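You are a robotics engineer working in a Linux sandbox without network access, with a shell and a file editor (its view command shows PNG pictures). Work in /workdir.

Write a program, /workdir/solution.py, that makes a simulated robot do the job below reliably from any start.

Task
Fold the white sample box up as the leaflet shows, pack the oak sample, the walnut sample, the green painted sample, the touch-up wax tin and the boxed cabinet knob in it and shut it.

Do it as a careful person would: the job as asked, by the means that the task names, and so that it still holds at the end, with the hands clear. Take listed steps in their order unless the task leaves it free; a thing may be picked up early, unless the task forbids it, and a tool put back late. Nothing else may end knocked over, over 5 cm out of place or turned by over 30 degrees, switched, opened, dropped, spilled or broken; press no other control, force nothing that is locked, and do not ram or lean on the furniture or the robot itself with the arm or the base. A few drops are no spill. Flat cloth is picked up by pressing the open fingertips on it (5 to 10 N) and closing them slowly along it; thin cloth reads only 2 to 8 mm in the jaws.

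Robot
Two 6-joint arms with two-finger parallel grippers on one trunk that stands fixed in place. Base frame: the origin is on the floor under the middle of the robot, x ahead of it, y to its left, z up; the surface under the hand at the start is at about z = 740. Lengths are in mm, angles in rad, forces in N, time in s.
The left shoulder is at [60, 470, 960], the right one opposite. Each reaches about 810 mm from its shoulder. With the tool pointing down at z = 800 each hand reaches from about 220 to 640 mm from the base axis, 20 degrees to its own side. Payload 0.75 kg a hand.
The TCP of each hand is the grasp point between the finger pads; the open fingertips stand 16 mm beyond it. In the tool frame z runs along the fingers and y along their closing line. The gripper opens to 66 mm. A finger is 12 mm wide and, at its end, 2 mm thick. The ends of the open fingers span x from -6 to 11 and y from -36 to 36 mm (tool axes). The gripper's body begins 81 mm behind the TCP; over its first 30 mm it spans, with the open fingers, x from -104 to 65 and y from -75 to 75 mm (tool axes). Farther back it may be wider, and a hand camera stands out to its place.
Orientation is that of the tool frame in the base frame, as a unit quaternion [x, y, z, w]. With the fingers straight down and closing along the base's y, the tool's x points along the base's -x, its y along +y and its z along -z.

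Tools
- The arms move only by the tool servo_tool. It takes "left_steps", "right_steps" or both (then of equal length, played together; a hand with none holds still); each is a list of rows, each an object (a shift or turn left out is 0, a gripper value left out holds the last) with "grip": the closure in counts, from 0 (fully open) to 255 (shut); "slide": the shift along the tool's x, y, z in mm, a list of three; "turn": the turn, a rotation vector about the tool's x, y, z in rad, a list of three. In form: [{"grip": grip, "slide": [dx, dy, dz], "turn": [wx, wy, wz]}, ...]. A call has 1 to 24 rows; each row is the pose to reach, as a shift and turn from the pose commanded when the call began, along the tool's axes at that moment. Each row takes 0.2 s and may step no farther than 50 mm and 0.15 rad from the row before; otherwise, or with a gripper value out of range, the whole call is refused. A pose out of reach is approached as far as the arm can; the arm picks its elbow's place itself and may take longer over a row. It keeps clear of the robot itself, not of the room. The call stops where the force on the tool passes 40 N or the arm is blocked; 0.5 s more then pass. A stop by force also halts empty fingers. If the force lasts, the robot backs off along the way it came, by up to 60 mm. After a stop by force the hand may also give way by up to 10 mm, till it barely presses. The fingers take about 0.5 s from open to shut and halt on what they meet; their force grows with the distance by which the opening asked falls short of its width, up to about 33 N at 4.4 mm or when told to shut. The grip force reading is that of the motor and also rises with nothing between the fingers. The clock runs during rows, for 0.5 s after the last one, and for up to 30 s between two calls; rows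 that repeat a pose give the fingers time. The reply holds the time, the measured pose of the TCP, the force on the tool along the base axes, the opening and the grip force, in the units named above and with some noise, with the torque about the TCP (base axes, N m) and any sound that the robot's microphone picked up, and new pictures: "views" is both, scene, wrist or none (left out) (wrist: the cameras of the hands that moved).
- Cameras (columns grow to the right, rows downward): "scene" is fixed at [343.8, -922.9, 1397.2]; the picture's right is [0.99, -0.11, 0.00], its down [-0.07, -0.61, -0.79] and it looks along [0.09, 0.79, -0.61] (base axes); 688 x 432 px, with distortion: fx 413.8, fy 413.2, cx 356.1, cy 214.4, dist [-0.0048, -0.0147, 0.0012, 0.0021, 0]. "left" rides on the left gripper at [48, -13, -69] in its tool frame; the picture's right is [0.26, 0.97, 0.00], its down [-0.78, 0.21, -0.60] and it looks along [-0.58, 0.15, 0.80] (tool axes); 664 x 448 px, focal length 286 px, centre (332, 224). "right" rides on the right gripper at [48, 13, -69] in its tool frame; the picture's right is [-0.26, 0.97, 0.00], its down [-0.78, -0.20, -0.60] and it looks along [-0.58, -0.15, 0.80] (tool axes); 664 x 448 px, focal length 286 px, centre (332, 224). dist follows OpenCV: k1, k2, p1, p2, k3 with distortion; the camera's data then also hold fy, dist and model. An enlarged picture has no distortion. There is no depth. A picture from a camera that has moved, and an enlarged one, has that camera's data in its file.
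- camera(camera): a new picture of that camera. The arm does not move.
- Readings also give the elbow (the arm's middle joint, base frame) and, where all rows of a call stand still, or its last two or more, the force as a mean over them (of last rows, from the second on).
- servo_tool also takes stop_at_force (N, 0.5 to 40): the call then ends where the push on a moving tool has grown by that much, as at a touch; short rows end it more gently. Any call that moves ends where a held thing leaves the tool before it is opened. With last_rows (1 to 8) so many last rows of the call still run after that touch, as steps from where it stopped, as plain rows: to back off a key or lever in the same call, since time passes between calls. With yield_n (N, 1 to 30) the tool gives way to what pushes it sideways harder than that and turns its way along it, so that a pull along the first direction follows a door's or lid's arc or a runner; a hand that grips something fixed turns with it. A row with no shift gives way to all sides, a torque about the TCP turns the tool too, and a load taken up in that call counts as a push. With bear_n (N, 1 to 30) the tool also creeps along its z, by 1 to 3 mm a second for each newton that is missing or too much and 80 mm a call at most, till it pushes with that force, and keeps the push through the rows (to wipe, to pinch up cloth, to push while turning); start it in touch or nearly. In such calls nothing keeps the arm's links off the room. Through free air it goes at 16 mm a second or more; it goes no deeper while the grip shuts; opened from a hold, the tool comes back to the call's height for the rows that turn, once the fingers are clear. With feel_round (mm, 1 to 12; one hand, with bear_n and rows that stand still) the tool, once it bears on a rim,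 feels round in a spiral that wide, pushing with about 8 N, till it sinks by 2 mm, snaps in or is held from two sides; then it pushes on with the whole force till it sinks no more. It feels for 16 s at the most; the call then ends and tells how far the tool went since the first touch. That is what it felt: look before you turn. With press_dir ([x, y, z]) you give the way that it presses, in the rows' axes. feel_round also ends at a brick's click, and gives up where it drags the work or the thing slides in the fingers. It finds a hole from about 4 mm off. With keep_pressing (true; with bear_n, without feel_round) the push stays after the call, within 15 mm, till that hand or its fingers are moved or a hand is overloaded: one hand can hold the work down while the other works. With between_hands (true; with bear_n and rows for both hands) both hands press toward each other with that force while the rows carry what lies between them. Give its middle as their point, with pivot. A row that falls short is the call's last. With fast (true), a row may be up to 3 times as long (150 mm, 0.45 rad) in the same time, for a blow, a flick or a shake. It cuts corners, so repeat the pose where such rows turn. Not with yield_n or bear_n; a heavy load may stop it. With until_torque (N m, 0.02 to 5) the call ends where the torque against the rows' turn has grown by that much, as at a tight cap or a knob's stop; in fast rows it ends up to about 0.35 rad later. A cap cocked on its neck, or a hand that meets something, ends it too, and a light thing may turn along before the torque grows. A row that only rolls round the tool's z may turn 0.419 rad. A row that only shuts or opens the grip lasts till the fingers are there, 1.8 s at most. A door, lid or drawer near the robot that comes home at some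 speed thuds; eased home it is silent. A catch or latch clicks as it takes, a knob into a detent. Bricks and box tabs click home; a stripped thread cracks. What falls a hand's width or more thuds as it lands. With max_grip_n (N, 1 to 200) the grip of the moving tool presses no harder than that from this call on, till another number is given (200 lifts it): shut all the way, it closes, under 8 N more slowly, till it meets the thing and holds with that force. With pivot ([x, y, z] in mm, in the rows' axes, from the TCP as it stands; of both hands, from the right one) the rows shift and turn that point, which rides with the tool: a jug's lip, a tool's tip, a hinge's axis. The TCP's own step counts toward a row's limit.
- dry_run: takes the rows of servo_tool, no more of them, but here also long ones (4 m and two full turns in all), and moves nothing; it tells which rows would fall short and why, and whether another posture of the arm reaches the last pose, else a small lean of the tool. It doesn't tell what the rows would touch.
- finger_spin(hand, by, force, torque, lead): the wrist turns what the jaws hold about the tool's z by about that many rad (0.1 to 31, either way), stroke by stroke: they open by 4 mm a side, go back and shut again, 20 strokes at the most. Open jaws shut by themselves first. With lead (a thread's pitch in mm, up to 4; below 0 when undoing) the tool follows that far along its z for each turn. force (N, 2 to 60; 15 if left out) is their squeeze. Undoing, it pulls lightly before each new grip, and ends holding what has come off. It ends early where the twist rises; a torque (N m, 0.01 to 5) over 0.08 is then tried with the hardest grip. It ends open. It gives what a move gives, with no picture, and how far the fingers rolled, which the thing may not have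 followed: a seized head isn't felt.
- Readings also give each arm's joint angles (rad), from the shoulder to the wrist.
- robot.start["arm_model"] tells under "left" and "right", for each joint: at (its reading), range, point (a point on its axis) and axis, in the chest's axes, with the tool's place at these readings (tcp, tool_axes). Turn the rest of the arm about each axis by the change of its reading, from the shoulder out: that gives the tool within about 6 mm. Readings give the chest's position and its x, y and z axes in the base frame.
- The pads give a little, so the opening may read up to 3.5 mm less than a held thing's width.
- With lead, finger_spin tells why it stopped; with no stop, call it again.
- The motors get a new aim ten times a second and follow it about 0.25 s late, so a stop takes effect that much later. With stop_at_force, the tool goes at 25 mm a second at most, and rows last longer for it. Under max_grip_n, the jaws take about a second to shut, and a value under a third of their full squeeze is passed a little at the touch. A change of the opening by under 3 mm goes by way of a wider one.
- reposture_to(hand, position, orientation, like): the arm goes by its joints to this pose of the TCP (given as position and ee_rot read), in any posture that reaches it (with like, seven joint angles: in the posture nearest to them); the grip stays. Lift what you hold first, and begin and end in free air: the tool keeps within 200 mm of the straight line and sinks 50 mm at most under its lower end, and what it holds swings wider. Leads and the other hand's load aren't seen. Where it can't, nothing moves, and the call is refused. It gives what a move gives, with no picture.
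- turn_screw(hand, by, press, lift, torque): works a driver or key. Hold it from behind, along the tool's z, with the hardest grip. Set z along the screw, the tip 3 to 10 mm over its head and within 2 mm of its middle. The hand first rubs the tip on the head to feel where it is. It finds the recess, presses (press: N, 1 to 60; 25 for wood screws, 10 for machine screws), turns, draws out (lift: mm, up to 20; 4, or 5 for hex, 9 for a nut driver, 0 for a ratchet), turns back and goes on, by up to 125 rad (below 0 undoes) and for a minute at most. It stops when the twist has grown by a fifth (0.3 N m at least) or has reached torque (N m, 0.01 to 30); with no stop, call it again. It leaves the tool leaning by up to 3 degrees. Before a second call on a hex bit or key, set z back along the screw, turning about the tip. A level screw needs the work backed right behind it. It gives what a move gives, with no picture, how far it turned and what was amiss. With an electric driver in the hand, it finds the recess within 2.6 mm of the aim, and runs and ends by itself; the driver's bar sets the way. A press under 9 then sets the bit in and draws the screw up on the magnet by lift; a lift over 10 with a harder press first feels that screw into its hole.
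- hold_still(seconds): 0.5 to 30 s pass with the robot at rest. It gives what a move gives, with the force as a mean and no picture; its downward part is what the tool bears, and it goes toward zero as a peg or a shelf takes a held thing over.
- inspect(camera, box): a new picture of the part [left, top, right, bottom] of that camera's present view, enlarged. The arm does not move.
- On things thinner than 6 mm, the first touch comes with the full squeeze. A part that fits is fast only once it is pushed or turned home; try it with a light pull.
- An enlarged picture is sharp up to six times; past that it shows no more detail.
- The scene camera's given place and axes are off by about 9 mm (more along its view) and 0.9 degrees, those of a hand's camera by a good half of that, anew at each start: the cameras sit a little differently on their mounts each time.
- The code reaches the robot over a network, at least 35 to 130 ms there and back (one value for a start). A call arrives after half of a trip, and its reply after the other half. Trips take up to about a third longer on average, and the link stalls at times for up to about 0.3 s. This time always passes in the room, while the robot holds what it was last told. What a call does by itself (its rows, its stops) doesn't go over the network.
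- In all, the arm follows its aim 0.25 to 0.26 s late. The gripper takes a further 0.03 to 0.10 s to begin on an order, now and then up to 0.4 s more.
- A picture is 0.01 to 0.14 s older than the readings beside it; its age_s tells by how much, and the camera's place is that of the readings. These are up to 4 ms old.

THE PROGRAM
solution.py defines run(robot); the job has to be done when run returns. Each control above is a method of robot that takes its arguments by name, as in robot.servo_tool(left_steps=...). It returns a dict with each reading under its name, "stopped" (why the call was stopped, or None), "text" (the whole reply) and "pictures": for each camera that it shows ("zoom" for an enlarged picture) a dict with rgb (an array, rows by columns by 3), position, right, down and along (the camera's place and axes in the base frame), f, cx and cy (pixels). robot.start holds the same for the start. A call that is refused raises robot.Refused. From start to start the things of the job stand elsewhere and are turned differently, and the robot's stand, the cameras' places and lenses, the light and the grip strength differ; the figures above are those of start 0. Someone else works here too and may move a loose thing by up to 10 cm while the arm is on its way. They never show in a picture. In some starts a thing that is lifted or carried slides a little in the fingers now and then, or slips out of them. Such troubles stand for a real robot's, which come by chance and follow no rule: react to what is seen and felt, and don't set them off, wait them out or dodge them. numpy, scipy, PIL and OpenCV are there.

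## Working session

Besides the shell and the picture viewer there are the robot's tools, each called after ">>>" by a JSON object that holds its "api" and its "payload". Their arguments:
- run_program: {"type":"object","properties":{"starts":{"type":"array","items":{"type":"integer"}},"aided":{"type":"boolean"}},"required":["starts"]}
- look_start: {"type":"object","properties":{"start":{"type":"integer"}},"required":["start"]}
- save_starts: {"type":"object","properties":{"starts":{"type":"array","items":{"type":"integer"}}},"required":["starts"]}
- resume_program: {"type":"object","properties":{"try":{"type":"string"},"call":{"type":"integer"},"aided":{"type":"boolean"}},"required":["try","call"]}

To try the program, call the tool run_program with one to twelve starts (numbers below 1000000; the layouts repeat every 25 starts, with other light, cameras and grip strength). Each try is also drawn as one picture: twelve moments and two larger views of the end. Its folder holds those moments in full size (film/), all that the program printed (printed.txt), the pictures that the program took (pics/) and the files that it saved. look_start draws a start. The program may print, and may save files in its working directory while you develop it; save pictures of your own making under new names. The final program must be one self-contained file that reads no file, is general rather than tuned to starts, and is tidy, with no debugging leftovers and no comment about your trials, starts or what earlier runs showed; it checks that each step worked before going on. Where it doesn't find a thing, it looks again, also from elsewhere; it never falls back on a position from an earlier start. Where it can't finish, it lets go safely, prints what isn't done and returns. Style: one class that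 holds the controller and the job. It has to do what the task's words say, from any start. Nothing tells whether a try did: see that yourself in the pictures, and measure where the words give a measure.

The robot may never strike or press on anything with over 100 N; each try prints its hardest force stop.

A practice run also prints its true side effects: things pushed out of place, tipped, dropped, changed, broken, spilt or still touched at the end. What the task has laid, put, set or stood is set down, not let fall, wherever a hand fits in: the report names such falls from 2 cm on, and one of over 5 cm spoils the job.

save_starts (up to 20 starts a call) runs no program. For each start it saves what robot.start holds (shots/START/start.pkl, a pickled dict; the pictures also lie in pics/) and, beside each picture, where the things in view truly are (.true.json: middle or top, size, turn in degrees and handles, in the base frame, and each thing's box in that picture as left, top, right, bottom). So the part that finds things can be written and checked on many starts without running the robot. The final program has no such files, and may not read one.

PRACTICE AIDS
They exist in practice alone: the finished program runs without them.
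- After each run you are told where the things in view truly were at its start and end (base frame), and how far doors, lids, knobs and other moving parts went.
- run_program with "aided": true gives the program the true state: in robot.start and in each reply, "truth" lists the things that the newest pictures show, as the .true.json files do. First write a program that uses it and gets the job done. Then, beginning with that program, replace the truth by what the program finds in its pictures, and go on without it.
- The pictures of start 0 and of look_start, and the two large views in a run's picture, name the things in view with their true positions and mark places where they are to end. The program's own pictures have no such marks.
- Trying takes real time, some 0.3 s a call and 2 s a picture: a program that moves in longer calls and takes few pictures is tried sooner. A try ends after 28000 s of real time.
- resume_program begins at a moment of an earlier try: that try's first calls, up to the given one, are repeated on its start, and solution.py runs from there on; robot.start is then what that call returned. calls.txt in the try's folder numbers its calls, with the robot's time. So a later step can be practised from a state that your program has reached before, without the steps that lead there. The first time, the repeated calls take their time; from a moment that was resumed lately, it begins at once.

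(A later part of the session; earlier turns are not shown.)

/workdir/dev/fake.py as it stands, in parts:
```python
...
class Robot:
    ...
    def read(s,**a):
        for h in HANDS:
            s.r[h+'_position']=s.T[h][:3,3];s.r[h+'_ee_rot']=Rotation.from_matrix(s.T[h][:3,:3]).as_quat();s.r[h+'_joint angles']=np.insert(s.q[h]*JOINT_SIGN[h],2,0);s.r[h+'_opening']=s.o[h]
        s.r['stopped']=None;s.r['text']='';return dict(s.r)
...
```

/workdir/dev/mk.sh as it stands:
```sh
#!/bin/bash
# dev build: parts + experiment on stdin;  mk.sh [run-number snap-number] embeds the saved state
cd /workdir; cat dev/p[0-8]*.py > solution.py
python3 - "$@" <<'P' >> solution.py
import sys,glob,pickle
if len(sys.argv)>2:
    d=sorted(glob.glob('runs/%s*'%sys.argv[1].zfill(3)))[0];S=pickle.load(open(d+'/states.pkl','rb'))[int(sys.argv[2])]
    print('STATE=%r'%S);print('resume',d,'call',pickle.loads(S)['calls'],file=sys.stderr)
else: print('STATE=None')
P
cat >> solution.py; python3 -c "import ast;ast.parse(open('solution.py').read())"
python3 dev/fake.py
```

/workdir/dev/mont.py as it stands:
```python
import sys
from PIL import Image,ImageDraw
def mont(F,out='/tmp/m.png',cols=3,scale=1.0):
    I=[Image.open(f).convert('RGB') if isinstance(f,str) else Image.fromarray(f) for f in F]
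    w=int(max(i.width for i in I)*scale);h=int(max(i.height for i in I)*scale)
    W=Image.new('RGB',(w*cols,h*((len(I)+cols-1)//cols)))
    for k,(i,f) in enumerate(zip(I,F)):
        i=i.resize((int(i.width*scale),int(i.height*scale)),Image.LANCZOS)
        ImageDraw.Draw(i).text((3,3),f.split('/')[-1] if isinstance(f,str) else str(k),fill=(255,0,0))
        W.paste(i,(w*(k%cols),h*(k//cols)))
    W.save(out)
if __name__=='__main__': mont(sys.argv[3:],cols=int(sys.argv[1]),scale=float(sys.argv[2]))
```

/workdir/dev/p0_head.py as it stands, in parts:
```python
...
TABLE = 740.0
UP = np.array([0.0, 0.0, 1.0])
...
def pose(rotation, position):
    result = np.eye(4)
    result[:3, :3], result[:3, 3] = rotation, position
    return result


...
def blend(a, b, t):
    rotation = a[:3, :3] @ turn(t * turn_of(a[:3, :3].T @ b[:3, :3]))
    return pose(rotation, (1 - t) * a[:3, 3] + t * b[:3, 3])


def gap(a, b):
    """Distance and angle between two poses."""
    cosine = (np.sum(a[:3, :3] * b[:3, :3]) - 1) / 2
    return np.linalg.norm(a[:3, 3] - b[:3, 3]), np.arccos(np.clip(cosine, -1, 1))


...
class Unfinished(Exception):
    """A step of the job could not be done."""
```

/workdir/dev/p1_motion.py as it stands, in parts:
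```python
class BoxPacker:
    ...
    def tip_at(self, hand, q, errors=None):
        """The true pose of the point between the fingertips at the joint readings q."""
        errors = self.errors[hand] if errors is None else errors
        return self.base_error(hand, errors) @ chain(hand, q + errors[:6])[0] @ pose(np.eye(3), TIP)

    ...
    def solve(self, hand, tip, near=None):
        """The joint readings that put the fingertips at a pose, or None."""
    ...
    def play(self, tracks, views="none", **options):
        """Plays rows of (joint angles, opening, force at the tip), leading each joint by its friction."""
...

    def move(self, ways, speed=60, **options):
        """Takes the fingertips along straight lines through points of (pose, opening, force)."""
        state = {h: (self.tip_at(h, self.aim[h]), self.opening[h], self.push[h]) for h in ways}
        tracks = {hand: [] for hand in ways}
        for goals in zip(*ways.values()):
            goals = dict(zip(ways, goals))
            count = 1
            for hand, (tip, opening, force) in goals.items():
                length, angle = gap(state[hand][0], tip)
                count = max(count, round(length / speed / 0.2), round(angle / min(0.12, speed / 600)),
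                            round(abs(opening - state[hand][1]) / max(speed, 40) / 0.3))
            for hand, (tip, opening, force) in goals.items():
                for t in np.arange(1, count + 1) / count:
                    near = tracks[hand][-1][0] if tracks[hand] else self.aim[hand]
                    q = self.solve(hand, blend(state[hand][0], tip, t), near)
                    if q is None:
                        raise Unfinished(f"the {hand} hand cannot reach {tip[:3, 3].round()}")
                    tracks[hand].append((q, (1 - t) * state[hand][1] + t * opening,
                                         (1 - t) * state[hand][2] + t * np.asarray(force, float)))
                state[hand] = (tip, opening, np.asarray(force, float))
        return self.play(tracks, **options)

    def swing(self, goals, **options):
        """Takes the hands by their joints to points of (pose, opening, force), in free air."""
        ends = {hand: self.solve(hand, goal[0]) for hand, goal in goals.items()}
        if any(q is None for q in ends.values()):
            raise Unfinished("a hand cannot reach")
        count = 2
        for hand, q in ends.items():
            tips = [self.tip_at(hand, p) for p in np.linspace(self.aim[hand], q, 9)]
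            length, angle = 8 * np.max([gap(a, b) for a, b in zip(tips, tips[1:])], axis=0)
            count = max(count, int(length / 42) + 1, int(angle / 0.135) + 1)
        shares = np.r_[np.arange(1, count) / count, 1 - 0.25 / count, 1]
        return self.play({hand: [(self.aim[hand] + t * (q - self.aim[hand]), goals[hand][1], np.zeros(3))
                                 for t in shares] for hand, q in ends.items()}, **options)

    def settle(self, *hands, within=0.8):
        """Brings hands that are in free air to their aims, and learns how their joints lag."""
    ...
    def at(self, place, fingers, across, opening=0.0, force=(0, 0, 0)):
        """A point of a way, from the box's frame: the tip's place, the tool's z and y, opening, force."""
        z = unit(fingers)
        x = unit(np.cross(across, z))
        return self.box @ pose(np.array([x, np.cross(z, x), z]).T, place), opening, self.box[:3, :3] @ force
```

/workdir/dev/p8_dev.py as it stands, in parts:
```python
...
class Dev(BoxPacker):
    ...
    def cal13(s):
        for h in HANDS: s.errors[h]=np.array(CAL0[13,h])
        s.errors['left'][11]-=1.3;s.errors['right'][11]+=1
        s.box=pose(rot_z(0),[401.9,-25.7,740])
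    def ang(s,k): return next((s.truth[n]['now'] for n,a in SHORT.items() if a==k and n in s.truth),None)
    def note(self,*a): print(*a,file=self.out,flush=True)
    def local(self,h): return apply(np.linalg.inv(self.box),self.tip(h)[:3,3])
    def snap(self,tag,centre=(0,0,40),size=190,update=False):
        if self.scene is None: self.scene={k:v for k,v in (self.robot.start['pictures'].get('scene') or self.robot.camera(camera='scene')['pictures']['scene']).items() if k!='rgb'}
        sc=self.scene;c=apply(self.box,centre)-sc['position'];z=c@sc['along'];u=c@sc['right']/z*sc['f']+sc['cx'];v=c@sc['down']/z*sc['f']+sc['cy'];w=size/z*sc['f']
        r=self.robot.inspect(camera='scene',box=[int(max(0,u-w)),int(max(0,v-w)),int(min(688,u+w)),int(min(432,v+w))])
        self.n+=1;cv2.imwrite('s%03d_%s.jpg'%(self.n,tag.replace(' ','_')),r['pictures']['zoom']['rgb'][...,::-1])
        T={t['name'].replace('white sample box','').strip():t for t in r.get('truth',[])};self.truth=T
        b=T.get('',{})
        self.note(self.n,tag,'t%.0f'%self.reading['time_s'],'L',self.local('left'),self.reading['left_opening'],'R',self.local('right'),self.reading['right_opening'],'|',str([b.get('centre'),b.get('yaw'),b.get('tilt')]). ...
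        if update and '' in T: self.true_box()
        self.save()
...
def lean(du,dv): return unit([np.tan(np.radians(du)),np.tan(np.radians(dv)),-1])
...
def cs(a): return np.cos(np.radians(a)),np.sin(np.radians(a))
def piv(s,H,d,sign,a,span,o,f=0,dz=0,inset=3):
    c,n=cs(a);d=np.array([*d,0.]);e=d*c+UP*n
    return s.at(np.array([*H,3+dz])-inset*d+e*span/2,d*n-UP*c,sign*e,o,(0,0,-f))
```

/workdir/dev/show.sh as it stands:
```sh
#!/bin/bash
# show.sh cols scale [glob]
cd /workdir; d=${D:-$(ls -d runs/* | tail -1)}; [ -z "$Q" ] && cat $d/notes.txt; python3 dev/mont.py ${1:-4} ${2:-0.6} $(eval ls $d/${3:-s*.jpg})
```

>>> {"api": "run_program", "payload": {"starts": [13], "aided": true}}

```text
start 13: the program ran to its end; ended at 20 s after 20 calls; force stops 0; side effects: none; picture: runs/016_start13/film.png
truly, at the start (base frame, mm): white sample box middle [402.0, -26.0, 741.0], turned 0.0 degrees; oak sample middle [318.0, -321.0, 749.0], turned 34.0 degrees; white sample box inside top [402.0, -24.0, 743.0], turned 0.0 degrees; walnut sample middle [674.0, -273.0, 749.0], turned -25.0 degrees; green painted sample middle [477.0, -297.0, 749.0], turned 20.0 degrees; touch-up wax tin middle [464.0, 543.0, 750.0], turned -27.0 degrees; boxed cabinet knob middle [399.0, 433.0, 752.0], turned 70.0 degrees; white sample box left front ear middle [263.0, -143.0, 741.0], turned to -0.0 degrees (shut 90.0, open 0.0); white sample box front wall middle [402.0, -145.0, 741.0], turned to -0.0 degrees (shut 90.0, open 0.0); white sample box wall top middle [402.0, -176.0, 741.0], turned to -0.0 degrees (shut 90.0, open 0.0); white sample box lid middle [402.0, 208.0, 741.0], turned to 0.0 degrees (shut 90.0, open 0.0); white sample box inner wall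 middle [402.0, -206.0, 741.0], turned to -0.0 degrees (shut 90.0, open 0.0); white sample box left lid wing middle [274.0, 211.0, 741.0], turned to 0.0 degrees (shut 90.0, open 0.0); white sample box left side middle [263.0, -26.0, 741.0], turned to 0.0 degrees (shut 90.0, open 0.0); white sample box back wall middle [402.0, 94.0, 741.0], turned to -0.0 degrees (shut 90.0, open 0.0); white sample box lid flap middle [402.0, 317.0, 741.0], turned to 0.0 degrees (shut 90.0, open 0.0)
truly, at the end (base frame, mm): white sample box middle [405.0, -24.0, 741.0], turned 0.0 degrees; oak sample middle [318.0, -321.0, 749.0], turned 34.0 degrees; white sample box inside top [405.0, -22.0, 743.0], turned 0.0 degrees; walnut sample middle [674.0, -273.0, 749.0], turned -25.0 degrees; green painted sample middle [477.0, -297.0, 749.0], turned 20.0 degrees; touch-up wax tin middle [464.0, 543.0, 750.0], turned -27.0 degrees; boxed cabinet knob middle [399.0, 433.0, 752.0], turned 70.0 degrees; white sample box left side middle [266.0, -24.0, 747.0], turned to 11.2 degrees (shut 90.0, open 0.0); white sample box left front ear middle [266.0, -141.0, 747.0], turned to 0.0 degrees (shut 90.0, open 0.0); white sample box lid middle [405.0, 209.0, 742.0], turned to -0.1 degrees (shut 90.0, open 0.0); white sample box left back ear middle [266.0, 94.0, 747.0], turned to 0.0 degrees (shut 90.0, open 0.0); white sample box front wall middle [404.0, -143.0, 742.0], turned to 0.3 degrees (shut 90.0, open 0.0); white sample box back wall middle [405.0, 95.0, 742.0], turned to 0.1 degrees (shut 90.0, open 0.0); white sample box left lid wing middle [276.0, 213.0, 742.0], turned to 0.2 degrees (shut 90.0, open 0.0); white sample box wall top middle [404.0, -174.0, 742.0], turned to -0.0 degrees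 (shut 90.0, open 0.0); white sample box lid flap middle [405.0, 319.0, 742.0], turned to -0.0 degrees (shut 90.0, open 0.0)
truly, parts that move: white sample box left front ear turns from 90 (shut) to 0 (open) degrees: -0 at the start, -0 to -0 on the way, 0 at the end; white sample box front wall turns from 90 (shut) to 0 (open) degrees: -0 at the start, -0 to 0.3 on the way, 0.3 at the end; white sample box wall top turns from 90 (shut) to 0 (open) degrees: -0 at the start, -0 to -0 on the way, -0 at the end; white sample box lid turns from 90 (shut) to 0 (open) degrees: 0 at the start, -0.1 to 0 on the way, -0.1 at the end; white sample box inner wall turns from 90 (shut) to 0 (open) degrees: -0 at the start, -0 to -0 on the way, -0 at the end; white sample box left lid wing turns from 90 (shut) to 0 (open) degrees: 0 at the start, 0 to 0.2 on the way, 0.2 at the end; white sample box left side turns from 90 (shut) to 0 (open) degrees: 0 at the start, 0 to 34.2 on the way, 11.2 at the end; white sample box back wall turns from 90 (shut) to 0 (open) degrees: -0 at the start, -0 to 0.1 on the way, 0.1 at the end
```

```bash
cd /workdir; dev/show.sh 4 0.6
```

```text
1 above t7 L [-21.3 200.7 146.9] 4.6 R [-140.5  -29.6   10. ] 66.0 | [[402, -26, 741], 0, 0] 
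2 press t9 L [-21.6 201.  146.6] 4.6 R [-139.3  -28.     1.4] 65.8 | [[402, -26, 741], 0, 0] 
3 pinch t10 L [-21.6 201.  146.4] 4.6 R [-136.8  -28.1    1.4] 59.1 | [[401, -26, 741], 0, 0] 
9.9
4 piv5 t12 L [-21.7 201.4 146.2] 4.6 R [-136.5  -28.     5.4] 58.9 | [[401, -26, 741], 0, 0] LS7
9.9
5 piv15 t14 L [-21.7 201.6 145.7] 4.6 R [-135.6  -28.    10.6] 58.3 | [[401, -26, 741], 0, 0] LS18
9.9
6 piv30 t16 L [-21.7 201.7 145.5] 4.6 R [-133.1  -27.6   17.3] 55.8 | [[401, -26, 741], 0, 0] LS34
7.8
7 piv45 t18 L [-21.8 201.9 145.3] 4.6 R [-127.5  -26.5   21.6] 49.9 | [[403, -26, 741], 0, 0] LS11
0.0
8 rel t20 L [-21.8 201.9 145.2] 4.6 R [-137.3  -28.6   68.6] 66.0 | [[405, -24, 741], 0, 0] LS11
```

View /tmp/m.png

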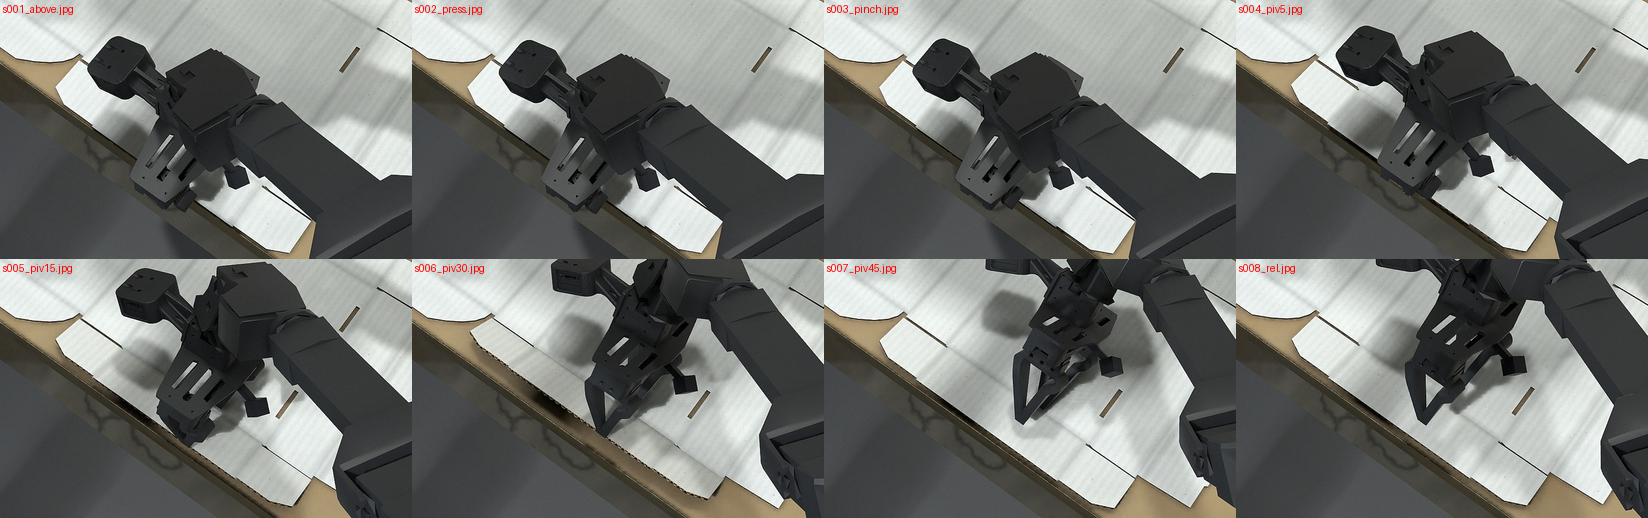

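```bash
cd /workdir; python3 - <<'E'
p='/workdir/dev/p8_dev.py';t=open(p).read()
t=t[:t.index('def piv(')]+'''def piv(s,H,d,sign,a,span,o,f=0,dz=0,inset=3,pitch=(0,0)):
    c,n=cs(a);d=np.array([*d,0.]);e=d*c+UP*n;p=np.tan(np.radians([*pitch,0]))
    return s.at(np.array([*H,3+dz+5*np.linalg.norm(p)])-inset*d+e*span/2,d*n-UP*c+p,sign*e,o,(0,0,-f))
def pinch_lift(s,h,H,d,sign,w=55,top=50,pitch=(0,0),grip=15,inset=3,a0=-2):
    P=lambda *a,**k:piv(s,H,d,sign,*a,pitch=pitch,inset=inset,**k);C=((*H,30),130);W=w+inset;O=min(66,W+8)
    s.swing({h:P(a0,O,O,dz=75)});s.move({h:[P(a0,O,O,dz=8)]});s.settle(h)
    s.move({h:[P(a0,O,O),P(a0,O,O,4),P(a0,O,O,12),P(a0,W,W-2,15),P(a0,W,W-6,15)]},speed=25,max_grip_n=grip)
    s.opening[h]=W-16
    s.move({h:[P(a0,W,W-16,15)]+[P(a,W-a/12,W-16,15) for a in np.linspace(a0+3,top,6)]},speed=40);s.snap('piv',*C)
    s.move({h:[P(top,W-top/12,W-16,0),P(top,O,O,0,dz=3),P(top,O,O,0,dz=10)]},speed=40,max_grip_n=200);s.snap('rel',*C,update=True)
def outer(s,H,d,sign,x,z,pitch=(0,0),out=0,o=60,f=0):
    d=np.array([*d,0.]);c,n=cs(out);e=d*c-UP*n
    return s.at(np.array([*H,z])+d*x-e*o/2,-d*n-UP*c+np.tan(np.radians([*pitch,0])),sign*e,o,-d*f)
def push_up(s,h,H,d,sign,tops,pitch=(0,0),w=55,out=0):
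    Q=lambda x,z,f=0:outer(s,H,d,sign,x,z,pitch,out,f=f);C=((*H,30),130);r=w-14
    s.move({h:[Q(w+3,60),Q(w+3,6)]},speed=80)
    s.move({h:[Q(w*cs(a)[0]+1.5,max(6,w*cs(a)[1]-k),f) for a,k,f in((20,22,0),(30,20,1),(45,16,2),(60,13,2),(75,12,2))]},speed=30);s.snap('p75',*C)
    for top in tops:
        s.move({h:[Q(r*cs(a)[0]+1.5,1.5+r*cs(a)[1],2) for a in(88,top)]},speed=30);s.snap('p%d'%top,*C)
        s.move({h:[Q(30,r)]},speed=50);s.snap('rel',*C,update=True)
    s.move({h:[Q(30,80)]},speed=80)
def hold(s,h,P,ln,ac,f=20):
    L=lambda z,f=0:s.at((*P,z),lean(*ln),ac,4,(0,0,-f))
    s.swing({h:L(80)});s.move({h:[L(15),L(5),L(5,f)]})
def lift(s,h,z=80):
    T=s.tip_at(h,s.aim[h]);s.move({h:[(T,s.opening[h],np.zeros(3)),(pose(T[:3,:3],[*T[:2,3],TABLE+z]),s.opening[h],np.zeros(3))]},speed=100)
'''
open(p,'w').write(t)
E
dev/mk.sh <<'E'
def run(robot):
    s=Dev(robot);s.cal13();h='right'
    s.swing({'left':s.at((-20,200,150),lean(0,-20),(1,1,0),4)})
    pinch_lift(s,h,(-111.5,-50),(-1,0),1)
    hold(s,'left',(20,80),(15,-25),(1,1,0))
    push_up(s,h,(-111.5,-70),(-1,0),1,(90,105,118),pitch=(0,12))
    lift(s,'left');s.swing({'left':s.at((-20,200,150),lean(0,-20),(1,1,0),4)})
    pinch_lift(s,h,(111.5,-70),(1,0),1,pitch=(0,14))
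    hold(s,'left',(-20,80),(10,-25),(1,1,0))
    push_up(s,h,(111.5,-70),(1,0),1,(118,130),pitch=(0,14))
E
```

```text
call 3 after snap 0 hands 140 slab 6 low 64
call 5 after snap 0 hands 174 slab 6 low 64
call 7 after snap 0 hands 174 slab 6 low 63
call 8 after snap 0 hands 177 slab -9 low 45
call 9 after snap 0 hands 149 slab -0 low 8
call 12 after snap 2 hands 9 slab 63 low 12
call 13 after snap 2 hands 24 slab 2 low 12
call 32 after snap 9 hands 233 slab 127 low -9
  File "/workdir/solution.py", line 339, in run
    push_up(s,h,(111.5,-70),(1,0),1,(118,130),pitch=(0,14))
    ~~~~~~~^^^^^^^^^^^^^^^^^^^^^^^^^^^^^^^^^^^^^^^^^^^^^^^^
  File "/workdir/solution.py", line 318, in push_up
    s.move({h:[Q(w+3,60),Q(w+3,6)]},speed=80)
    ~~~~~~^^^^^^^^^^^^^^^^^^^^^^^^^^^^^^^^^^^
  File "/workdir/solution.py", line 207, in move
    raise Unfinished(f"the {hand} hand cannot reach {tip[:3, 3].round()}")
<run_path>.Unfinished: the right hand cannot reach [541. -96. 800.]
```

```bash
cd /workdir; sed -i 's/P(top,O,O,0,dz=10)\]},speed=40/P(top,O,O,0,dz=10),P(0,O,O,0,dz=65)]},speed=60/' dev/p8_dev.py
dev/mk.sh <<'E'
def run(robot):
    s=Dev(robot);s.cal13();h='right'
    s.swing({'left':s.at((-20,200,150),lean(0,-20),(1,1,0),4)})
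    pinch_lift(s,h,(-111.5,-50),(-1,0),1)
    hold(s,'left',(20,80),(15,-25),(1,1,0))
    push_up(s,h,(-111.5,-70),(-1,0),1,(90,105,118),pitch=(0,12))
    lift(s,'left');s.swing({'left':s.at((-20,200,150),lean(0,-20),(1,1,0),4)})
    pinch_lift(s,h,(111.5,-70),(1,0),-1,pitch=(0,14))
    hold(s,'left',(-20,80),(10,-25),(1,1,0))
    push_up(s,h,(111.5,-70),(1,0),-1,(118,130),pitch=(0,14))
E
```

```text
call 3 after snap 0 hands 140 slab 6 low 64
call 5 after snap 0 hands 174 slab 6 low 64
call 7 after snap 0 hands 174 slab 6 low 63
call 8 after snap 0 hands 177 slab -9 low 45
call 9 after snap 0 hands 149 slab -0 low 8
call 13 after snap 2 hands 69 slab 3 low 12
call 31 after snap 9 hands 199 slab 127 low -7
fake ok
```

>>> {"api": "run_program", "payload": {"starts": [13], "aided": true}}

```text
start 13: the program ran to its end; ended at 84 s after 57 calls; force stops 0; side effects: sample box is still touched; picture: runs/017_start13/film.png
truly, at the start (base frame, mm): white sample box middle [402.0, -26.0, 741.0], turned 0.0 degrees; oak sample middle [318.0, -321.0, 749.0], turned 34.0 degrees; white sample box inside top [402.0, -24.0, 743.0], turned 0.0 degrees; walnut sample middle [674.0, -273.0, 749.0], turned -25.0 degrees; green painted sample middle [477.0, -297.0, 749.0], turned 20.0 degrees; touch-up wax tin middle [464.0, 543.0, 750.0], turned -27.0 degrees; boxed cabinet knob middle [399.0, 433.0, 752.0], turned 70.0 degrees; white sample box left front ear middle [263.0, -143.0, 741.0], turned to -0.0 degrees (shut 90.0, open 0.0); white sample box front wall middle [402.0, -145.0, 741.0], turned to -0.0 degrees (shut 90.0, open 0.0); white sample box wall top middle [402.0, -176.0, 741.0], turned to -0.0 degrees (shut 90.0, open 0.0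); white sample box lid middle [402.0, 208.0, 741.0], turned to 0.0 degrees (shut 90.0, open 0.0); white sample box inner wall middle [402.0, -206.0, 741.0], turned to -0.0 degrees (shut 90.0, open 0.0); white sample box left lid wing middle [274.0, 211.0, 741.0], turned to 0.0 degrees (shut 90.0, open 0.0); white sample box left side middle [263.0, -26.0, 741.0], turned to 0.0 degrees (shut 90.0, open 0.0); white sample box back wall middle [402.0, 94.0, 741.0], turned to -0.0 degrees (shut 90.0, open 0.0); white sample box lid flap middle [402.0, 317.0, 741.0], turned to 0.0 degrees (shut 90.0, open 0.0)
truly, at the end (base frame, mm): white sample box middle [392.0, -27.0, 741.0], turned -3.0 degrees; oak sample middle [318.0, -321.0, 749.0], turned 34.0 degrees; white sample box inside top [392.0, -25.0, 743.0], turned -3.0 degrees; walnut sample middle [674.0, -273.0, 749.0], turned -25.0 degrees; green painted sample middle [477.0, -297.0, 749.0], turned 20.0 degrees; touch-up wax tin middle [464.0, 543.0, 750.0], turned -27.0 degrees; boxed cabinet knob middle [399.0, 433.0, 752.0], turned 70.0 degrees; white sample box back wall middle [397.0, 92.0, 741.0], turned to 0.1 degrees (shut 90.0, open 0.0); white sample box right front ear middle [525.0, -150.0, 742.0], turned to 0.2 degrees (shut 90.0, open 0.0); white sample box left back ear middle [258.0, 97.0, 742.0], turned to 0.1 degrees (shut 90.0, open 0.0); white sample box right side middle [531.0, -33.0, 742.0], turned to 0.0 degrees (shut 90.0, open 0.0); white sample box left side middle [253.0, -20.0, 742.0], turned to 0.2 degrees (shut 90.0, open 0.0); white sample box lid middle [403.0, 206.0, 742.0], turned to -0.1 degrees (shut 90.0, open 0.0); white sample box front wall middle [386.0, -146.0, 742.0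], turned to 0.0 degrees (shut 90.0, open 0.0); white sample box right back ear middle [536.0, 84.0, 742.0], turned to 0.1 degrees (shut 90.0, open 0.0); white sample box wall top middle [385.0, -177.0, 742.0], turned to -0.0 degrees (shut 90.0, open 0.0)
truly, parts that move: white sample box left front ear turns from 90 (shut) to 0 (open) degrees: -0 at the start, -0 to -0 on the way, 0 at the end; white sample box front wall turns from 90 (shut) to 0 (open) degrees: -0 at the start, -0 to 0.1 on the way, 0 at the end; white sample box wall top turns from 90 (shut) to 0 (open) degrees: -0 at the start, -0 to -0 on the way, -0 at the end; white sample box lid turns from 90 (shut) to 0 (open) degrees: 0 at the start, -0.1 to 0 on the way, -0.1 at the end; white sample box inner wall turns from 90 (shut) to 0 (open) degrees: -0 at the start, -0 to -0 on the way, -0 at the end; white sample box left lid wing turns from 90 (shut) to 0 (open) degrees: 0 at the start, 0 to 0.1 on the way, 0.1 at the end; white sample box left side turns from 90 (shut) to 0 (open) degrees: 0 at the start, 0 to 0.4 on the way, 0.2 at the end; white sample box back wall turns from 90 (shut) to 0 (open) degrees: -0 at the start, -0 to 0.1 on the way, 0.1 at the end
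```

```bash
cd /workdir; dev/show.sh 6 0.45
```

```text
1 piv t25 L [-22.4 201.  145.4] 4.6 R [-123.9  -47.3   18.9] 40.2 | [[404, -23, 742], 0, 0] 
2 rel t28 L [-22.3 201.2 145.2] 4.6 R [-143.3  -49.5   68.6] 66.0 | [[404, -23, 741], 0, 0] 
3 p75 t36 L [18.3 82.3  4.9] 4.5 R [-89.6 -72.3  43.4] 60.1 | [[404, -23, 741], 0, 0] 
4 p90 t37 L [18.3 82.2  4.9] 4.5 R [-75.9 -72.   45.2] 60.1 | [[404, -23, 741], 0, 0] 
5 rel t38 L [18.3 82.2  4.9] 4.5 R [-111.2  -70.1   42. ] 60.1 | [[404, -23, 741], 0, 0] 
6 p105 t40 L [17.4 82.5  4.7] 4.3 R [-65.6 -71.4  43.8] 60.1 | [[404, -23, 741], 0, 0] 
7 rel t42 L [17.4 82.4  4.8] 4.3 R [-111.9  -69.4   41.5] 60.1 | [[404, -23, 741], 0, 0] 
8 p118 t44 L [17.6 82.3  4.7] 4.3 R [-56.9 -71.4  40.6] 60.1 | [[404, -23, 741], 0, 0] 
9 rel t46 L [17.6 82.3  4.7] 4.3 R [-111.2  -69.1   41.3] 60.1 | [[404, -23, 741], 0, 0] 
10 piv t64 L [-22.3 201.2 148.8] 4.6 R [120.5 -75.8  19.8] 40.0 | [[393, -27, 742], -2, 0] 
11 rel t68 L [-22.3 201.7 149.1] 4.6 R [142.1 -69.5  75. ] 66.0 | [[392, -26, 742], -3, 0] 
12 p75 t75 L [-20.3  81.4   4.8] 4.3 R [ 85.8 -64.6  42.2] 60.0 | [[392, -27, 741], -3, 0] 
13 p118 t77 L [-20.2  81.5   4.8] 4.3 R [ 53.5 -66.3  39.5] 60.0 | [[392, -27, 741], -3, 0] 
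14 rel t79 L [-20.2  81.5   4.7] 4.3 R [110.5 -70.6  47.7] 60.0 | [[392, -27, 741], -3, 0] 
15 p130 t81 L [-20.1  81.9   4.7] 4.3 R [ 46.3 -65.7  34.9] 60.0 | [[392, -27, 741], -3, 0] 
16 rel t83 L [-20.1  81.9   4.7] 4.3 R [109.7 -70.2  47.1] 60.0 | [[392, -27, 741], -3, 0] 
```

View /tmp/m.png

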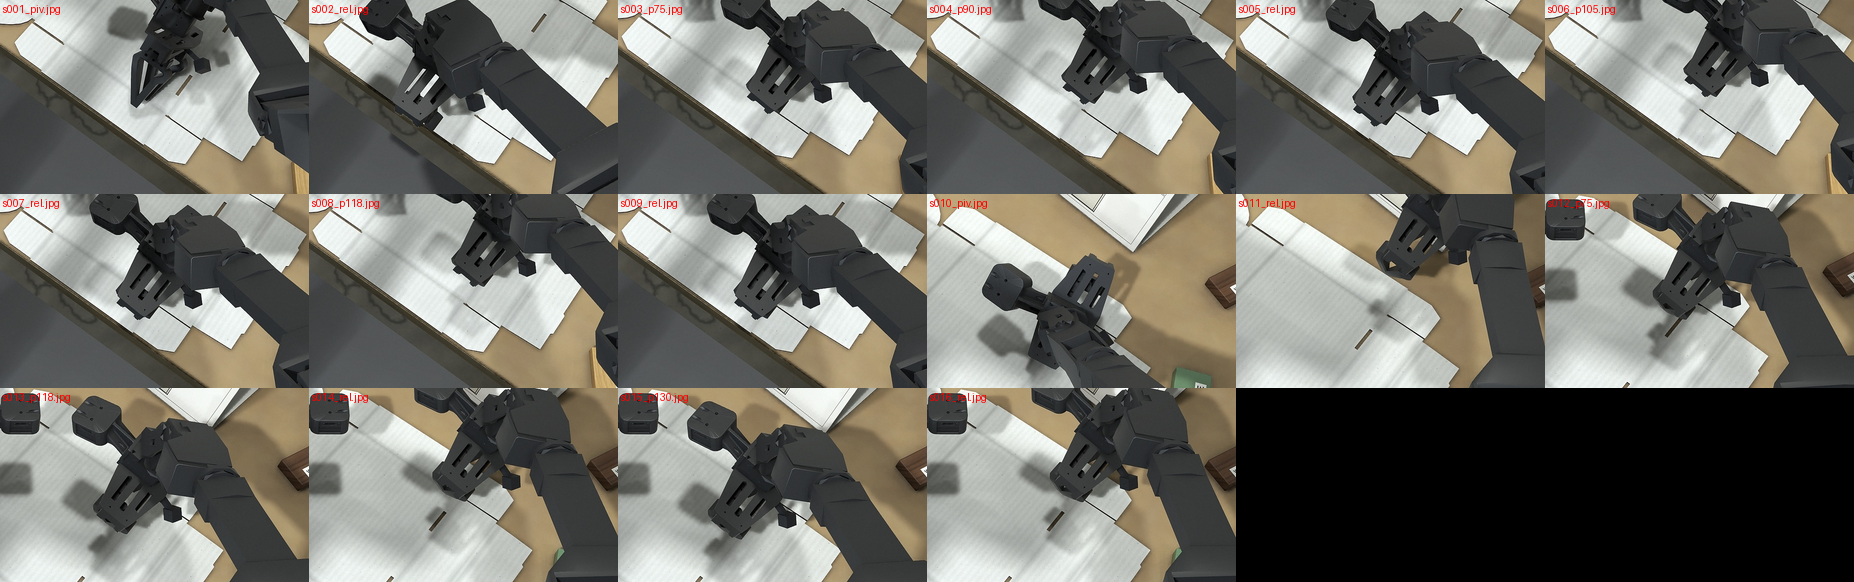

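```bash
cd /workdir; head -11 runs/017_start13/calls.txt | tr '\n' ';'; python3 - <<'E'
p='/workdir/dev/p8_dev.py';t=open(p).read()
t=t.replace("def snap(self,tag,centre=(0,0,40),size=190,update=False):","def snap(self,tag,centre=(0,0,40),size=190,update=False,quiet=False):")
t=t.replace("        self.note(self.n,tag,","        if not quiet: self.note(self.n,tag,")
open(p,'w').write(t)
E
dev/mk.sh <<'E' | tail -3
def run(robot):
    s=Dev(robot);s.cal13();h='right'
    s.swing({'left':s.at((-20,200,150),lean(0,-20),(1,1,0),4)})
    for H,d,sign,pitch,k in(((-111.5,-50),(-1,0),1,(0,0),'LS'),((111.5,-70),(1,0),-1,(0,12),'RS')):
      P=lambda *a,**k:piv(s,H,d,sign,*a,pitch=pitch,**k);C=((*H,30),130)
      s.swing({h:P(-2,64,66,dz=60)})
      for grip,a0,f in((8,-2,15),(12,-2,15),(16,-2,15),(22,-2,15),(8,-4,15),(12,-4,15),(16,-4,15),(22,-4,15),(12,-3,8),(16,-3,8)):
        s.move({h:[P(a0,64,66,dz=8)]},max_grip_n=grip);s.settle(h)
        s.move({h:[P(a0,64,66),P(a0,64,66,4),P(a0,64,66,f)]},speed=25);z=s.local(h);t=s.reading['time_s']
        s.opening[h]=45;s.move({h:[P(a0,58,45,f)]*5},speed=25);o=s.reading['right_opening'],s.reading.get('right_finger_force');z1=s.local(h);t=s.reading['time_s']-t
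        s.move({h:[P(12,58,45,f)]},speed=30);s.snap('piv',*C,quiet=True)
        s.note(k,grip,a0,f,z,z1,'%.1fs'%t,o,'->',s.reading['right_opening'],s.ang(k))
        s.move({h:[P(0,58,45,f),P(0,58,45,0)]});s.opening[h]=66;s.move({h:[P(0,64,66,dz=2)]*4+[P(0,64,66,dz=10)]});s.snap('rel',*C,update=True,quiet=True)
      lift(s,h)
E
```

```text
1 2.4 s servo_tool;2 5.8 s servo_tool;3 7.5 s servo_tool;4 8.3 s servo_tool;5 9.0 s servo_tool;6 9.9 s servo_tool;7 10.6 s servo_tool;8 16.2 s servo_tool;9 24.9 s servo_tool;10 25.0 s inspect;11 28.0 s servo_tool;    raise Unfinished(f"the {hand} hand cannot reach {tip[:3, 3].round()}")
<run_path>.Unfinished: the right hand cannot reach [542. -96. 750.]
```

>>> {"api": "run_program", "payload": {"starts": [13], "aided": true}}

```text
start 13: the program crashed; ended at 111 s after 108 calls; force stops 0; side effects: none; picture: runs/018_start13/film.png
truly, at the start (base frame, mm): white sample box middle [402.0, -26.0, 741.0], turned 0.0 degrees; oak sample middle [318.0, -321.0, 749.0], turned 34.0 degrees; white sample box inside top [402.0, -24.0, 743.0], turned 0.0 degrees; walnut sample middle [674.0, -273.0, 749.0], turned -25.0 degrees; green painted sample middle [477.0, -297.0, 749.0], turned 20.0 degrees; touch-up wax tin middle [464.0, 543.0, 750.0], turned -27.0 degrees; boxed cabinet knob middle [399.0, 433.0, 752.0], turned 70.0 degrees; white sample box left front ear middle [263.0, -143.0, 741.0], turned to -0.0 degrees (shut 90.0, open 0.0); white sample box front wall middle [402.0, -145.0, 741.0], turned to -0.0 degrees (shut 90.0, open 0.0); white sample box wall top middle [402.0, -176.0, 741.0], turned to -0.0 degrees (shut 90.0, open 0.0); white sample box lid middle [402.0, 208.0, 741.0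], turned to 0.0 degrees (shut 90.0, open 0.0); white sample box inner wall middle [402.0, -206.0, 741.0], turned to -0.0 degrees (shut 90.0, open 0.0); white sample box left lid wing middle [274.0, 211.0, 741.0], turned to 0.0 degrees (shut 90.0, open 0.0); white sample box left side middle [263.0, -26.0, 741.0], turned to 0.0 degrees (shut 90.0, open 0.0); white sample box back wall middle [402.0, 94.0, 741.0], turned to -0.0 degrees (shut 90.0, open 0.0); white sample box lid flap middle [402.0, 317.0, 741.0], turned to 0.0 degrees (shut 90.0, open 0.0)
truly, at the end (base frame, mm): white sample box middle [438.0, -23.0, 742.0], turned -1.0 degrees; white sample box inside top [438.0, -21.0, 743.0], turned -1.0 degrees; walnut sample middle [674.0, -273.0, 749.0], turned -25.0 degrees; green painted sample middle [477.0, -297.0, 749.0], turned 20.0 degrees; touch-up wax tin middle [464.0, 543.0, 750.0], turned -27.0 degrees; boxed cabinet knob middle [399.0, 433.0, 752.0], turned 70.0 degrees; white sample box left side middle [299.0, -20.0, 744.0], turned to 4.4 degrees (shut 90.0, open 0.0); white sample box left front ear middle [297.0, -138.0, 744.0], turned to 0.2 degrees (shut 90.0, open 0.0); white sample box lid middle [442.0, 210.0, 741.0], turned to 0.0 degrees (shut 90.0, open 0.0); white sample box left lid wing middle [313.0, 216.0, 742.0], turned to 0.1 degrees (shut 90.0, open 0.0); white sample box front wall middle [435.0, -142.0, 742.0], turned to 0.1 degrees (shut 90.0, open 0.0); white sample box back wall middle [440.0, 96.0, 741.0], turned to -0.0 degrees (shut 90.0, open 0.0); white sample box left back ear middle [301.0, 97.0, 744.0], turned to 0.0 degrees (shut 90.0, open 0.0); white sample box wall top middle [435.0, -173.0, 742.0], turned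 to -0.0 degrees (shut 90.0, open 0.0); white sample box inner wall middle [434.0, -203.0, 742.0], turned to -0.0 degrees (shut 90.0, open 0.0); white sample box lid flap middle [444.0, 320.0, 741.0], turned to 0.0 degrees (shut 90.0, open 0.0)
truly, parts that move: white sample box left front ear turns from 90 (shut) to 0 (open) degrees: -0 at the start, -0 to 0.2 on the way, 0.2 at the end; white sample box front wall turns from 90 (shut) to 0 (open) degrees: -0 at the start, -0 to 0.1 on the way, 0.1 at the end; white sample box wall top turns from 90 (shut) to 0 (open) degrees: -0 at the start, -0 to -0 on the way, -0 at the end; white sample box lid turns from 90 (shut) to 0 (open) degrees: 0 at the start, -0.1 to 0 on the way, 0 at the end; white sample box inner wall turns from 90 (shut) to 0 (open) degrees: -0 at the start, -0 to -0 on the way, -0 at the end; white sample box left lid wing turns from 90 (shut) to 0 (open) degrees: 0 at the start, 0 to 0.1 on the way, 0.1 at the end; white sample box left side turns from 90 (shut) to 0 (open) degrees: 0 at the start, 0 to 17.5 on the way, 4.4 at the end; white sample box back wall turns from 90 (shut) to 0 (open) degrees: -0 at the start, -0 to 0.1 on the way, -0 at the end
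Traceback (most recent call last):
  File "solution.py", line 335, in run
    s.swing({h:P(-2,64,66,dz=60)})
    ~~~~~~~^^^^^^^^^^^^^^^^^^^^^^^
  File "solution.py", line 217, in swing
    raise Unfinished("a hand cannot reach")
<run_path>.Unfinished: a hand cannot reach
```

```bash
cd /workdir; dev/show.sh 6 0.45
```

```text
LS 8 -2 15 [-140.1  -51.3    1.5] [-136.7  -51.3    1.9] 1.5s (58.5, 9.5) -> 58.0 15.0
LS 12 -2 15 [-140.8  -51.5    1.8] [-136.9  -51.6    1.8] 1.6s (57.8, 9.5) -> 57.1 16.0
LS 16 -2 15 [-140.   -48.2    1.3] [-138.3  -48.5    1.6] 1.6s (56.9, 15.7) -> 52.6 15.5
LS 22 -2 15 [-140.5  -51.     1.3] [-139.   -50.7    1.8] 1.6s (54.4, 20.3) -> 52.4 16.5
LS 8 -4 15 [-139.5  -48.4    2.4] [-147.8  -47.6    1.4] 1.9s (48.6, 6.6) -> 47.5 15.0
LS 12 -4 15 [-139.2  -50.6    2.5] [-146.4  -49.9    1.3] 1.6s (50.2, 5.3) -> 47.9 15.2
LS 16 -4 15 [-139.9  -48.8    2.5] [-148.2  -48.2    1.4] 1.6s (46.8, 5.8) -> 43.6 0.0
LS 22 -4 15 [-140.1  -48.9    2.5] [-147.7  -48.4    1.4] 1.6s (46.6, 6.0) -> 43.5 0.0
LS 12 -3 8 [-140.1  -48.     1.8] [-140.1  -48.5    1.4] 1.6s (52.6, 9.2) -> 51.0 16.1
LS 16 -3 8 [-140.1  -48.1    2. ] [-142.   -48.1    1.4] 1.6s (49.8, 15.5) -> 48.0 17.5
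```

```bash
cd /workdir; python3 - <<'E'
p='/workdir/dev/p1_motion.py';t=open(p).read()
a=t.index("    def move(");b=t.index("    def swing(")
t=t[:a]+'''    def move(self, ways, speed=60, **options):
        """Takes the fingertips along straight lines through points of (pose, opening, force)."""
        state = {h: (self.tip_at(h, self.aim[h]), self.push[h]) for h in ways}
        tracks = {hand: [] for hand in ways}
        for goals in zip(*ways.values()):
            goals = dict(zip(ways, goals))
            length, angle = np.max([gap(state[hand][0], goal[0]) for hand, goal in goals.items()], axis=0)
            count = max(1, round(length / speed / 0.2), round(angle / min(0.12, speed / 600)))
            for hand, (tip, opening, force) in goals.items():
                for t in np.arange(1, count + 1) / count:
                    near = tracks[hand][-1][0] if tracks[hand] else self.aim[hand]
                    q = self.solve(hand, blend(state[hand][0], tip, t), near)
                    if q is None:
                        raise Unfinished(f"the {hand} hand cannot reach {tip[:3, 3].round()}")
                    tracks[hand].append((q, opening, (1 - t) * state[hand][1] + t * force))
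                state[hand] = (tip, force)
        return self.play(tracks, **options)

'''+t[b:]
open(p,'w').write(t)
p='/workdir/dev/p8_dev.py';t=open(p).read()
a=t.index("def pinch_lift(");b=t.index("def outer(")
t=t[:a]+'''def pinch_lift(s,h,H,d,sign,w=55,top=50,pitch=(0,0),grip=14,inset=3,a0=-1.7):
    P=lambda *a,**k:piv(s,H,d,sign,*a,pitch=pitch,inset=inset,**k);C=((*H,30),130);W=w+inset;O=min(66,W+8)
    s.swing({h:P(a0,O,O,dz=75)})
    for a in(a0,a0-.8,a0+.8,a0-1.6):
        s.move({h:[P(a,O,O,dz=8)]},max_grip_n=grip);s.settle(h)
        s.move({h:[P(a,O,O),P(a,O,O,4),P(a,O,O,14),P(a,O,O,14)]+[P(a,W,W-18,14)]*5},speed=25);s.note('pinch',a,s.local(h),s.reading[h+'_opening'])
        if s.reading[h+'_opening']>W-8:
            s.move({h:[P(b,W-b/12,W-18,14) for b in np.linspace(a+3,top,6)]},speed=40);s.snap('piv',*C);a=top
        ok=s.reading[h+'_opening']>W-15 and a==top
        s.move({h:[P(a,W-a/12,W-18,0)]*2+[P(a,W-a/12,O,0,dz=2)]+[P(a,O,O,0,dz=4)]*3+[P(a,O,O,0,dz=10),P(0,O,O,0,dz=15+a)]},speed=60);s.snap('rel',*C,update=True)
        if ok: return
    raise Unfinished('pinch')
'''+t[b:]
open(p,'w').write(t)
p='/workdir/dev/fake.py';t=open(p).read()
t=t.replace("s.r[h+'_opening']=s.o[h]","s.r[h+'_opening']=s.o[h]+(17 if 28<s.o[h]<46 else 0)")
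open(p,'w').write(t)
E
dev/mk.sh <<'E' | tail -3
def run(robot):
    s=Dev(robot);s.cal13();h='right'
    s.swing({'left':s.at((-20,200,150),lean(0,-20),(1,1,0),4)})
    pinch_lift(s,h,(-111.5,-50),(-1,0),1)
    hold(s,'left',(20,80),(15,-25),(1,1,0))
    push_up(s,h,(-111.5,-70),(-1,0),1,(90,105,118),pitch=(0,12))
    lift(s,'left');s.swing({'left':s.at((-20,200,150),lean(0,-20),(1,1,0),4)})
    pinch_lift(s,h,(111.5,-70),(1,0),-1,pitch=(0,16))
    hold(s,'left',(-20,80),(10,-25),(1,1,0))
    push_up(s,h,(111.5,-70),(1,0),-1,(118,130),pitch=(0,20))
E
```

```text
call 13 after snap 2 hands 69 slab 3 low 12
call 31 after snap 9 hands 199 slab 128 low -6
fake ok
```

>>> {"api": "run_program", "payload": {"starts": [13], "aided": true}}

```text
start 13: the program crashed; ended at 101 s after 74 calls; force stops 0; side effects: none; picture: runs/019_start13/film.png
truly, at the start (base frame, mm): white sample box middle [402.0, -26.0, 741.0], turned 0.0 degrees; oak sample middle [318.0, -321.0, 749.0], turned 34.0 degrees; white sample box inside top [402.0, -24.0, 743.0], turned 0.0 degrees; walnut sample middle [674.0, -273.0, 749.0], turned -25.0 degrees; green painted sample middle [477.0, -297.0, 749.0], turned 20.0 degrees; touch-up wax tin middle [464.0, 543.0, 750.0], turned -27.0 degrees; boxed cabinet knob middle [399.0, 433.0, 752.0], turned 70.0 degrees; white sample box left front ear middle [263.0, -143.0, 741.0], turned to -0.0 degrees (shut 90.0, open 0.0); white sample box front wall middle [402.0, -145.0, 741.0], turned to -0.0 degrees (shut 90.0, open 0.0); white sample box wall top middle [402.0, -176.0, 741.0], turned to -0.0 degrees (shut 90.0, open 0.0); white sample box lid middle [402.0, 208.0, 741.0], turned to 0.0 degrees (shut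 90.0, open 0.0); white sample box inner wall middle [402.0, -206.0, 741.0], turned to -0.0 degrees (shut 90.0, open 0.0); white sample box left lid wing middle [274.0, 211.0, 741.0], turned to 0.0 degrees (shut 90.0, open 0.0); white sample box left side middle [263.0, -26.0, 741.0], turned to 0.0 degrees (shut 90.0, open 0.0); white sample box back wall middle [402.0, 94.0, 741.0], turned to -0.0 degrees (shut 90.0, open 0.0); white sample box lid flap middle [402.0, 317.0, 741.0], turned to 0.0 degrees (shut 90.0, open 0.0)
truly, at the end (base frame, mm): white sample box middle [381.0, -21.0, 742.0], turned -7.0 degrees; oak sample middle [318.0, -321.0, 749.0], turned 34.0 degrees; white sample box inside top [381.0, -20.0, 743.0], turned -7.0 degrees; walnut sample middle [674.0, -273.0, 749.0], turned -25.0 degrees; green painted sample middle [477.0, -297.0, 749.0], turned 20.0 degrees; touch-up wax tin middle [464.0, 543.0, 750.0], turned -27.0 degrees; boxed cabinet knob middle [399.0, 433.0, 752.0], turned 70.0 degrees; white sample box right front ear middle [506.0, -154.0, 742.0], turned to 0.2 degrees (shut 90.0, open 0.0); white sample box right side middle [519.0, -38.0, 742.0], turned to 0.0 degrees (shut 90.0, open 0.0); white sample box front wall middle [367.0, -140.0, 742.0], turned to 0.1 degrees (shut 90.0, open 0.0); white sample box lid middle [409.0, 210.0, 741.0], turned to 0.0 degrees (shut 90.0, open 0.0); white sample box wall top middle [364.0, -170.0, 742.0], turned to -0.0 degrees (shut 90.0, open 0.0); white sample box back wall middle [395.0, 97.0, 742.0], turned to -0.0 degrees (shut 90.0, open 0.0); white sample box inner wall middle [360.0, -201.0, 742.0], turned to -0.0 degrees (shut 90.0, open 0.0); white sample box right back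 ear middle [533.0, 79.0, 742.0], turned to 0.9 degrees (shut 90.0, open 0.0); white sample box left lid wing middle [281.0, 229.0, 742.0], turned to 0.1 degrees (shut 90.0, open 0.0)
truly, parts that move: white sample box left front ear turns from 90 (shut) to 0 (open) degrees: -0 at the start, -0 to -0 on the way, 0 at the end; white sample box front wall turns from 90 (shut) to 0 (open) degrees: -0 at the start, -0 to 0.2 on the way, 0.1 at the end; white sample box wall top turns from 90 (shut) to 0 (open) degrees: -0 at the start, -0 to -0 on the way, -0 at the end; white sample box lid turns from 90 (shut) to 0 (open) degrees: 0 at the start, -0.3 to 0 on the way, 0 at the end; white sample box inner wall turns from 90 (shut) to 0 (open) degrees: -0 at the start, -0 to -0 on the way, -0 at the end; white sample box left lid wing turns from 90 (shut) to 0 (open) degrees: 0 at the start, 0 to 0.1 on the way, 0.1 at the end; white sample box left side turns from 90 (shut) to 0 (open) degrees: 0 at the start, 0 to 112.8 on the way, 55.8 at the end; white sample box back wall turns from 90 (shut) to 0 (open) degrees: -0 at the start, -0 to 0.2 on the way, -0 at the end
Traceback (most recent call last):
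  File "solution.py", line 338, in run
    pinch_lift(s,h,(111.5,-70),(1,0),-1,pitch=(0,16))
    ~~~~~~~~~~^^^^^^^^^^^^^^^^^^^^^^^^^^^^^^^^^^^^^^^
  File "solution.py", line 313, in pinch_lift
    raise Unfinished('pinch')
<run_path>.Unfinished: pinch
```

```bash
cd /workdir; dev/show.sh 6 0.45
```

```text
pinch -1.7 [-138.8  -49.     2. ] 54.0
1 piv t16 L [-22.3 200.4 146.4] 4.6 R [-124.5  -46.7   18.1] 37.9 | [[403, -24, 742], 0, 0] 
2 rel t20 L [-22.4 200.6 146.1] 4.6 R [-142.2  -48.2   69.2] 65.7 | [[407, -22, 742], 0, 0] 
pinch -2.5 [-139.7  -47.1    1.6] 55.8
3 piv t31 L [-26.2 197.1 145.1] 4.6 R [-127.3  -43.1   23.8] 51.8 | [[409, -19, 741], -1, 0] LS52
4 rel t35 L [-26.2 197.3 144.9] 4.6 R [-143.7  -48.5   68.2] 66.0 | [[409, -19, 741], -1, 0] LS21
5 p75 t43 L [18.6 82.1  4.7] 4.5 R [-102.4  -68.4   39.1] 61.0 | [[409, -20, 741], -1, 0] LS66
6 p90 t44 L [18.6 82.2  4.7] 4.5 R [-84.4 -68.2  44.1] 61.0 | [[409, -20, 741], -1, 0] LS86
7 rel t46 L [18.7 82.1  4.6] 4.3 R [-113.7  -68.3   41.3] 60.4 | [[409, -20, 741], -1, 0] LS54 RBE1
8 p105 t48 L [18.3 82.3  4.6] 4.5 R [-75.  -65.5  44.3] 61.0 | [[409, -20, 741], -1, 0] LS98 RBE1
9 rel t49 L [18.2 82.3  4.7] 4.3 R [-112.3  -68.8   41.6] 60.4 | [[409, -20, 741], -1, 0] LS55 RBE1
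10 p118 t52 L [18.3 82.4  4.6] 4.3 R [-64.9 -66.2  41.5] 61.0 | [[409, -20, 741], -1, 0] LS112 RBE1
11 rel t54 L [18.2 82.4  4.6] 4.3 R [-112.1  -68.8   41.4] 60.4 | [[410, -20, 741], -1, 0] LS56
pinch -1.7 [136.1 -73.3   3.8] 49.5
12 rel t70 L [-23.  201.4 148.3] 4.6 R [141.6 -70.6  17.4] 65.8 | [[402, -20, 742], -2, 0] 
pinch -2.5 [139.3 -72.5   3.1] 52.9
13 piv t80 L [-20.6 202.7 148.7] 4.6 R [120.7 -73.   19.7] 38.9 | [[398, -22, 742], -4, 0] 
14 rel t84 L [-20.6 202.8 148.9] 4.6 R [143.3 -73.   70.5] 66.0 | [[396, -22, 742], -4, 0] 
pinch -0.8999999999999999 [137.4 -73.    4.1] 48.8
15 rel t92 L [-20.2 203.7 149.3] 4.6 R [140.8 -72.7  13.3] 66.0 | [[388, -22, 742], -6, 0] 
pinch -3.3 [138.5 -73.1   3.2] 45.4
16 rel t101 L [-18.1 204.  149.9] 4.6 R [142.3 -70.9  16.5] 66.0 | [[381, -21, 742], -7, 0] 
```

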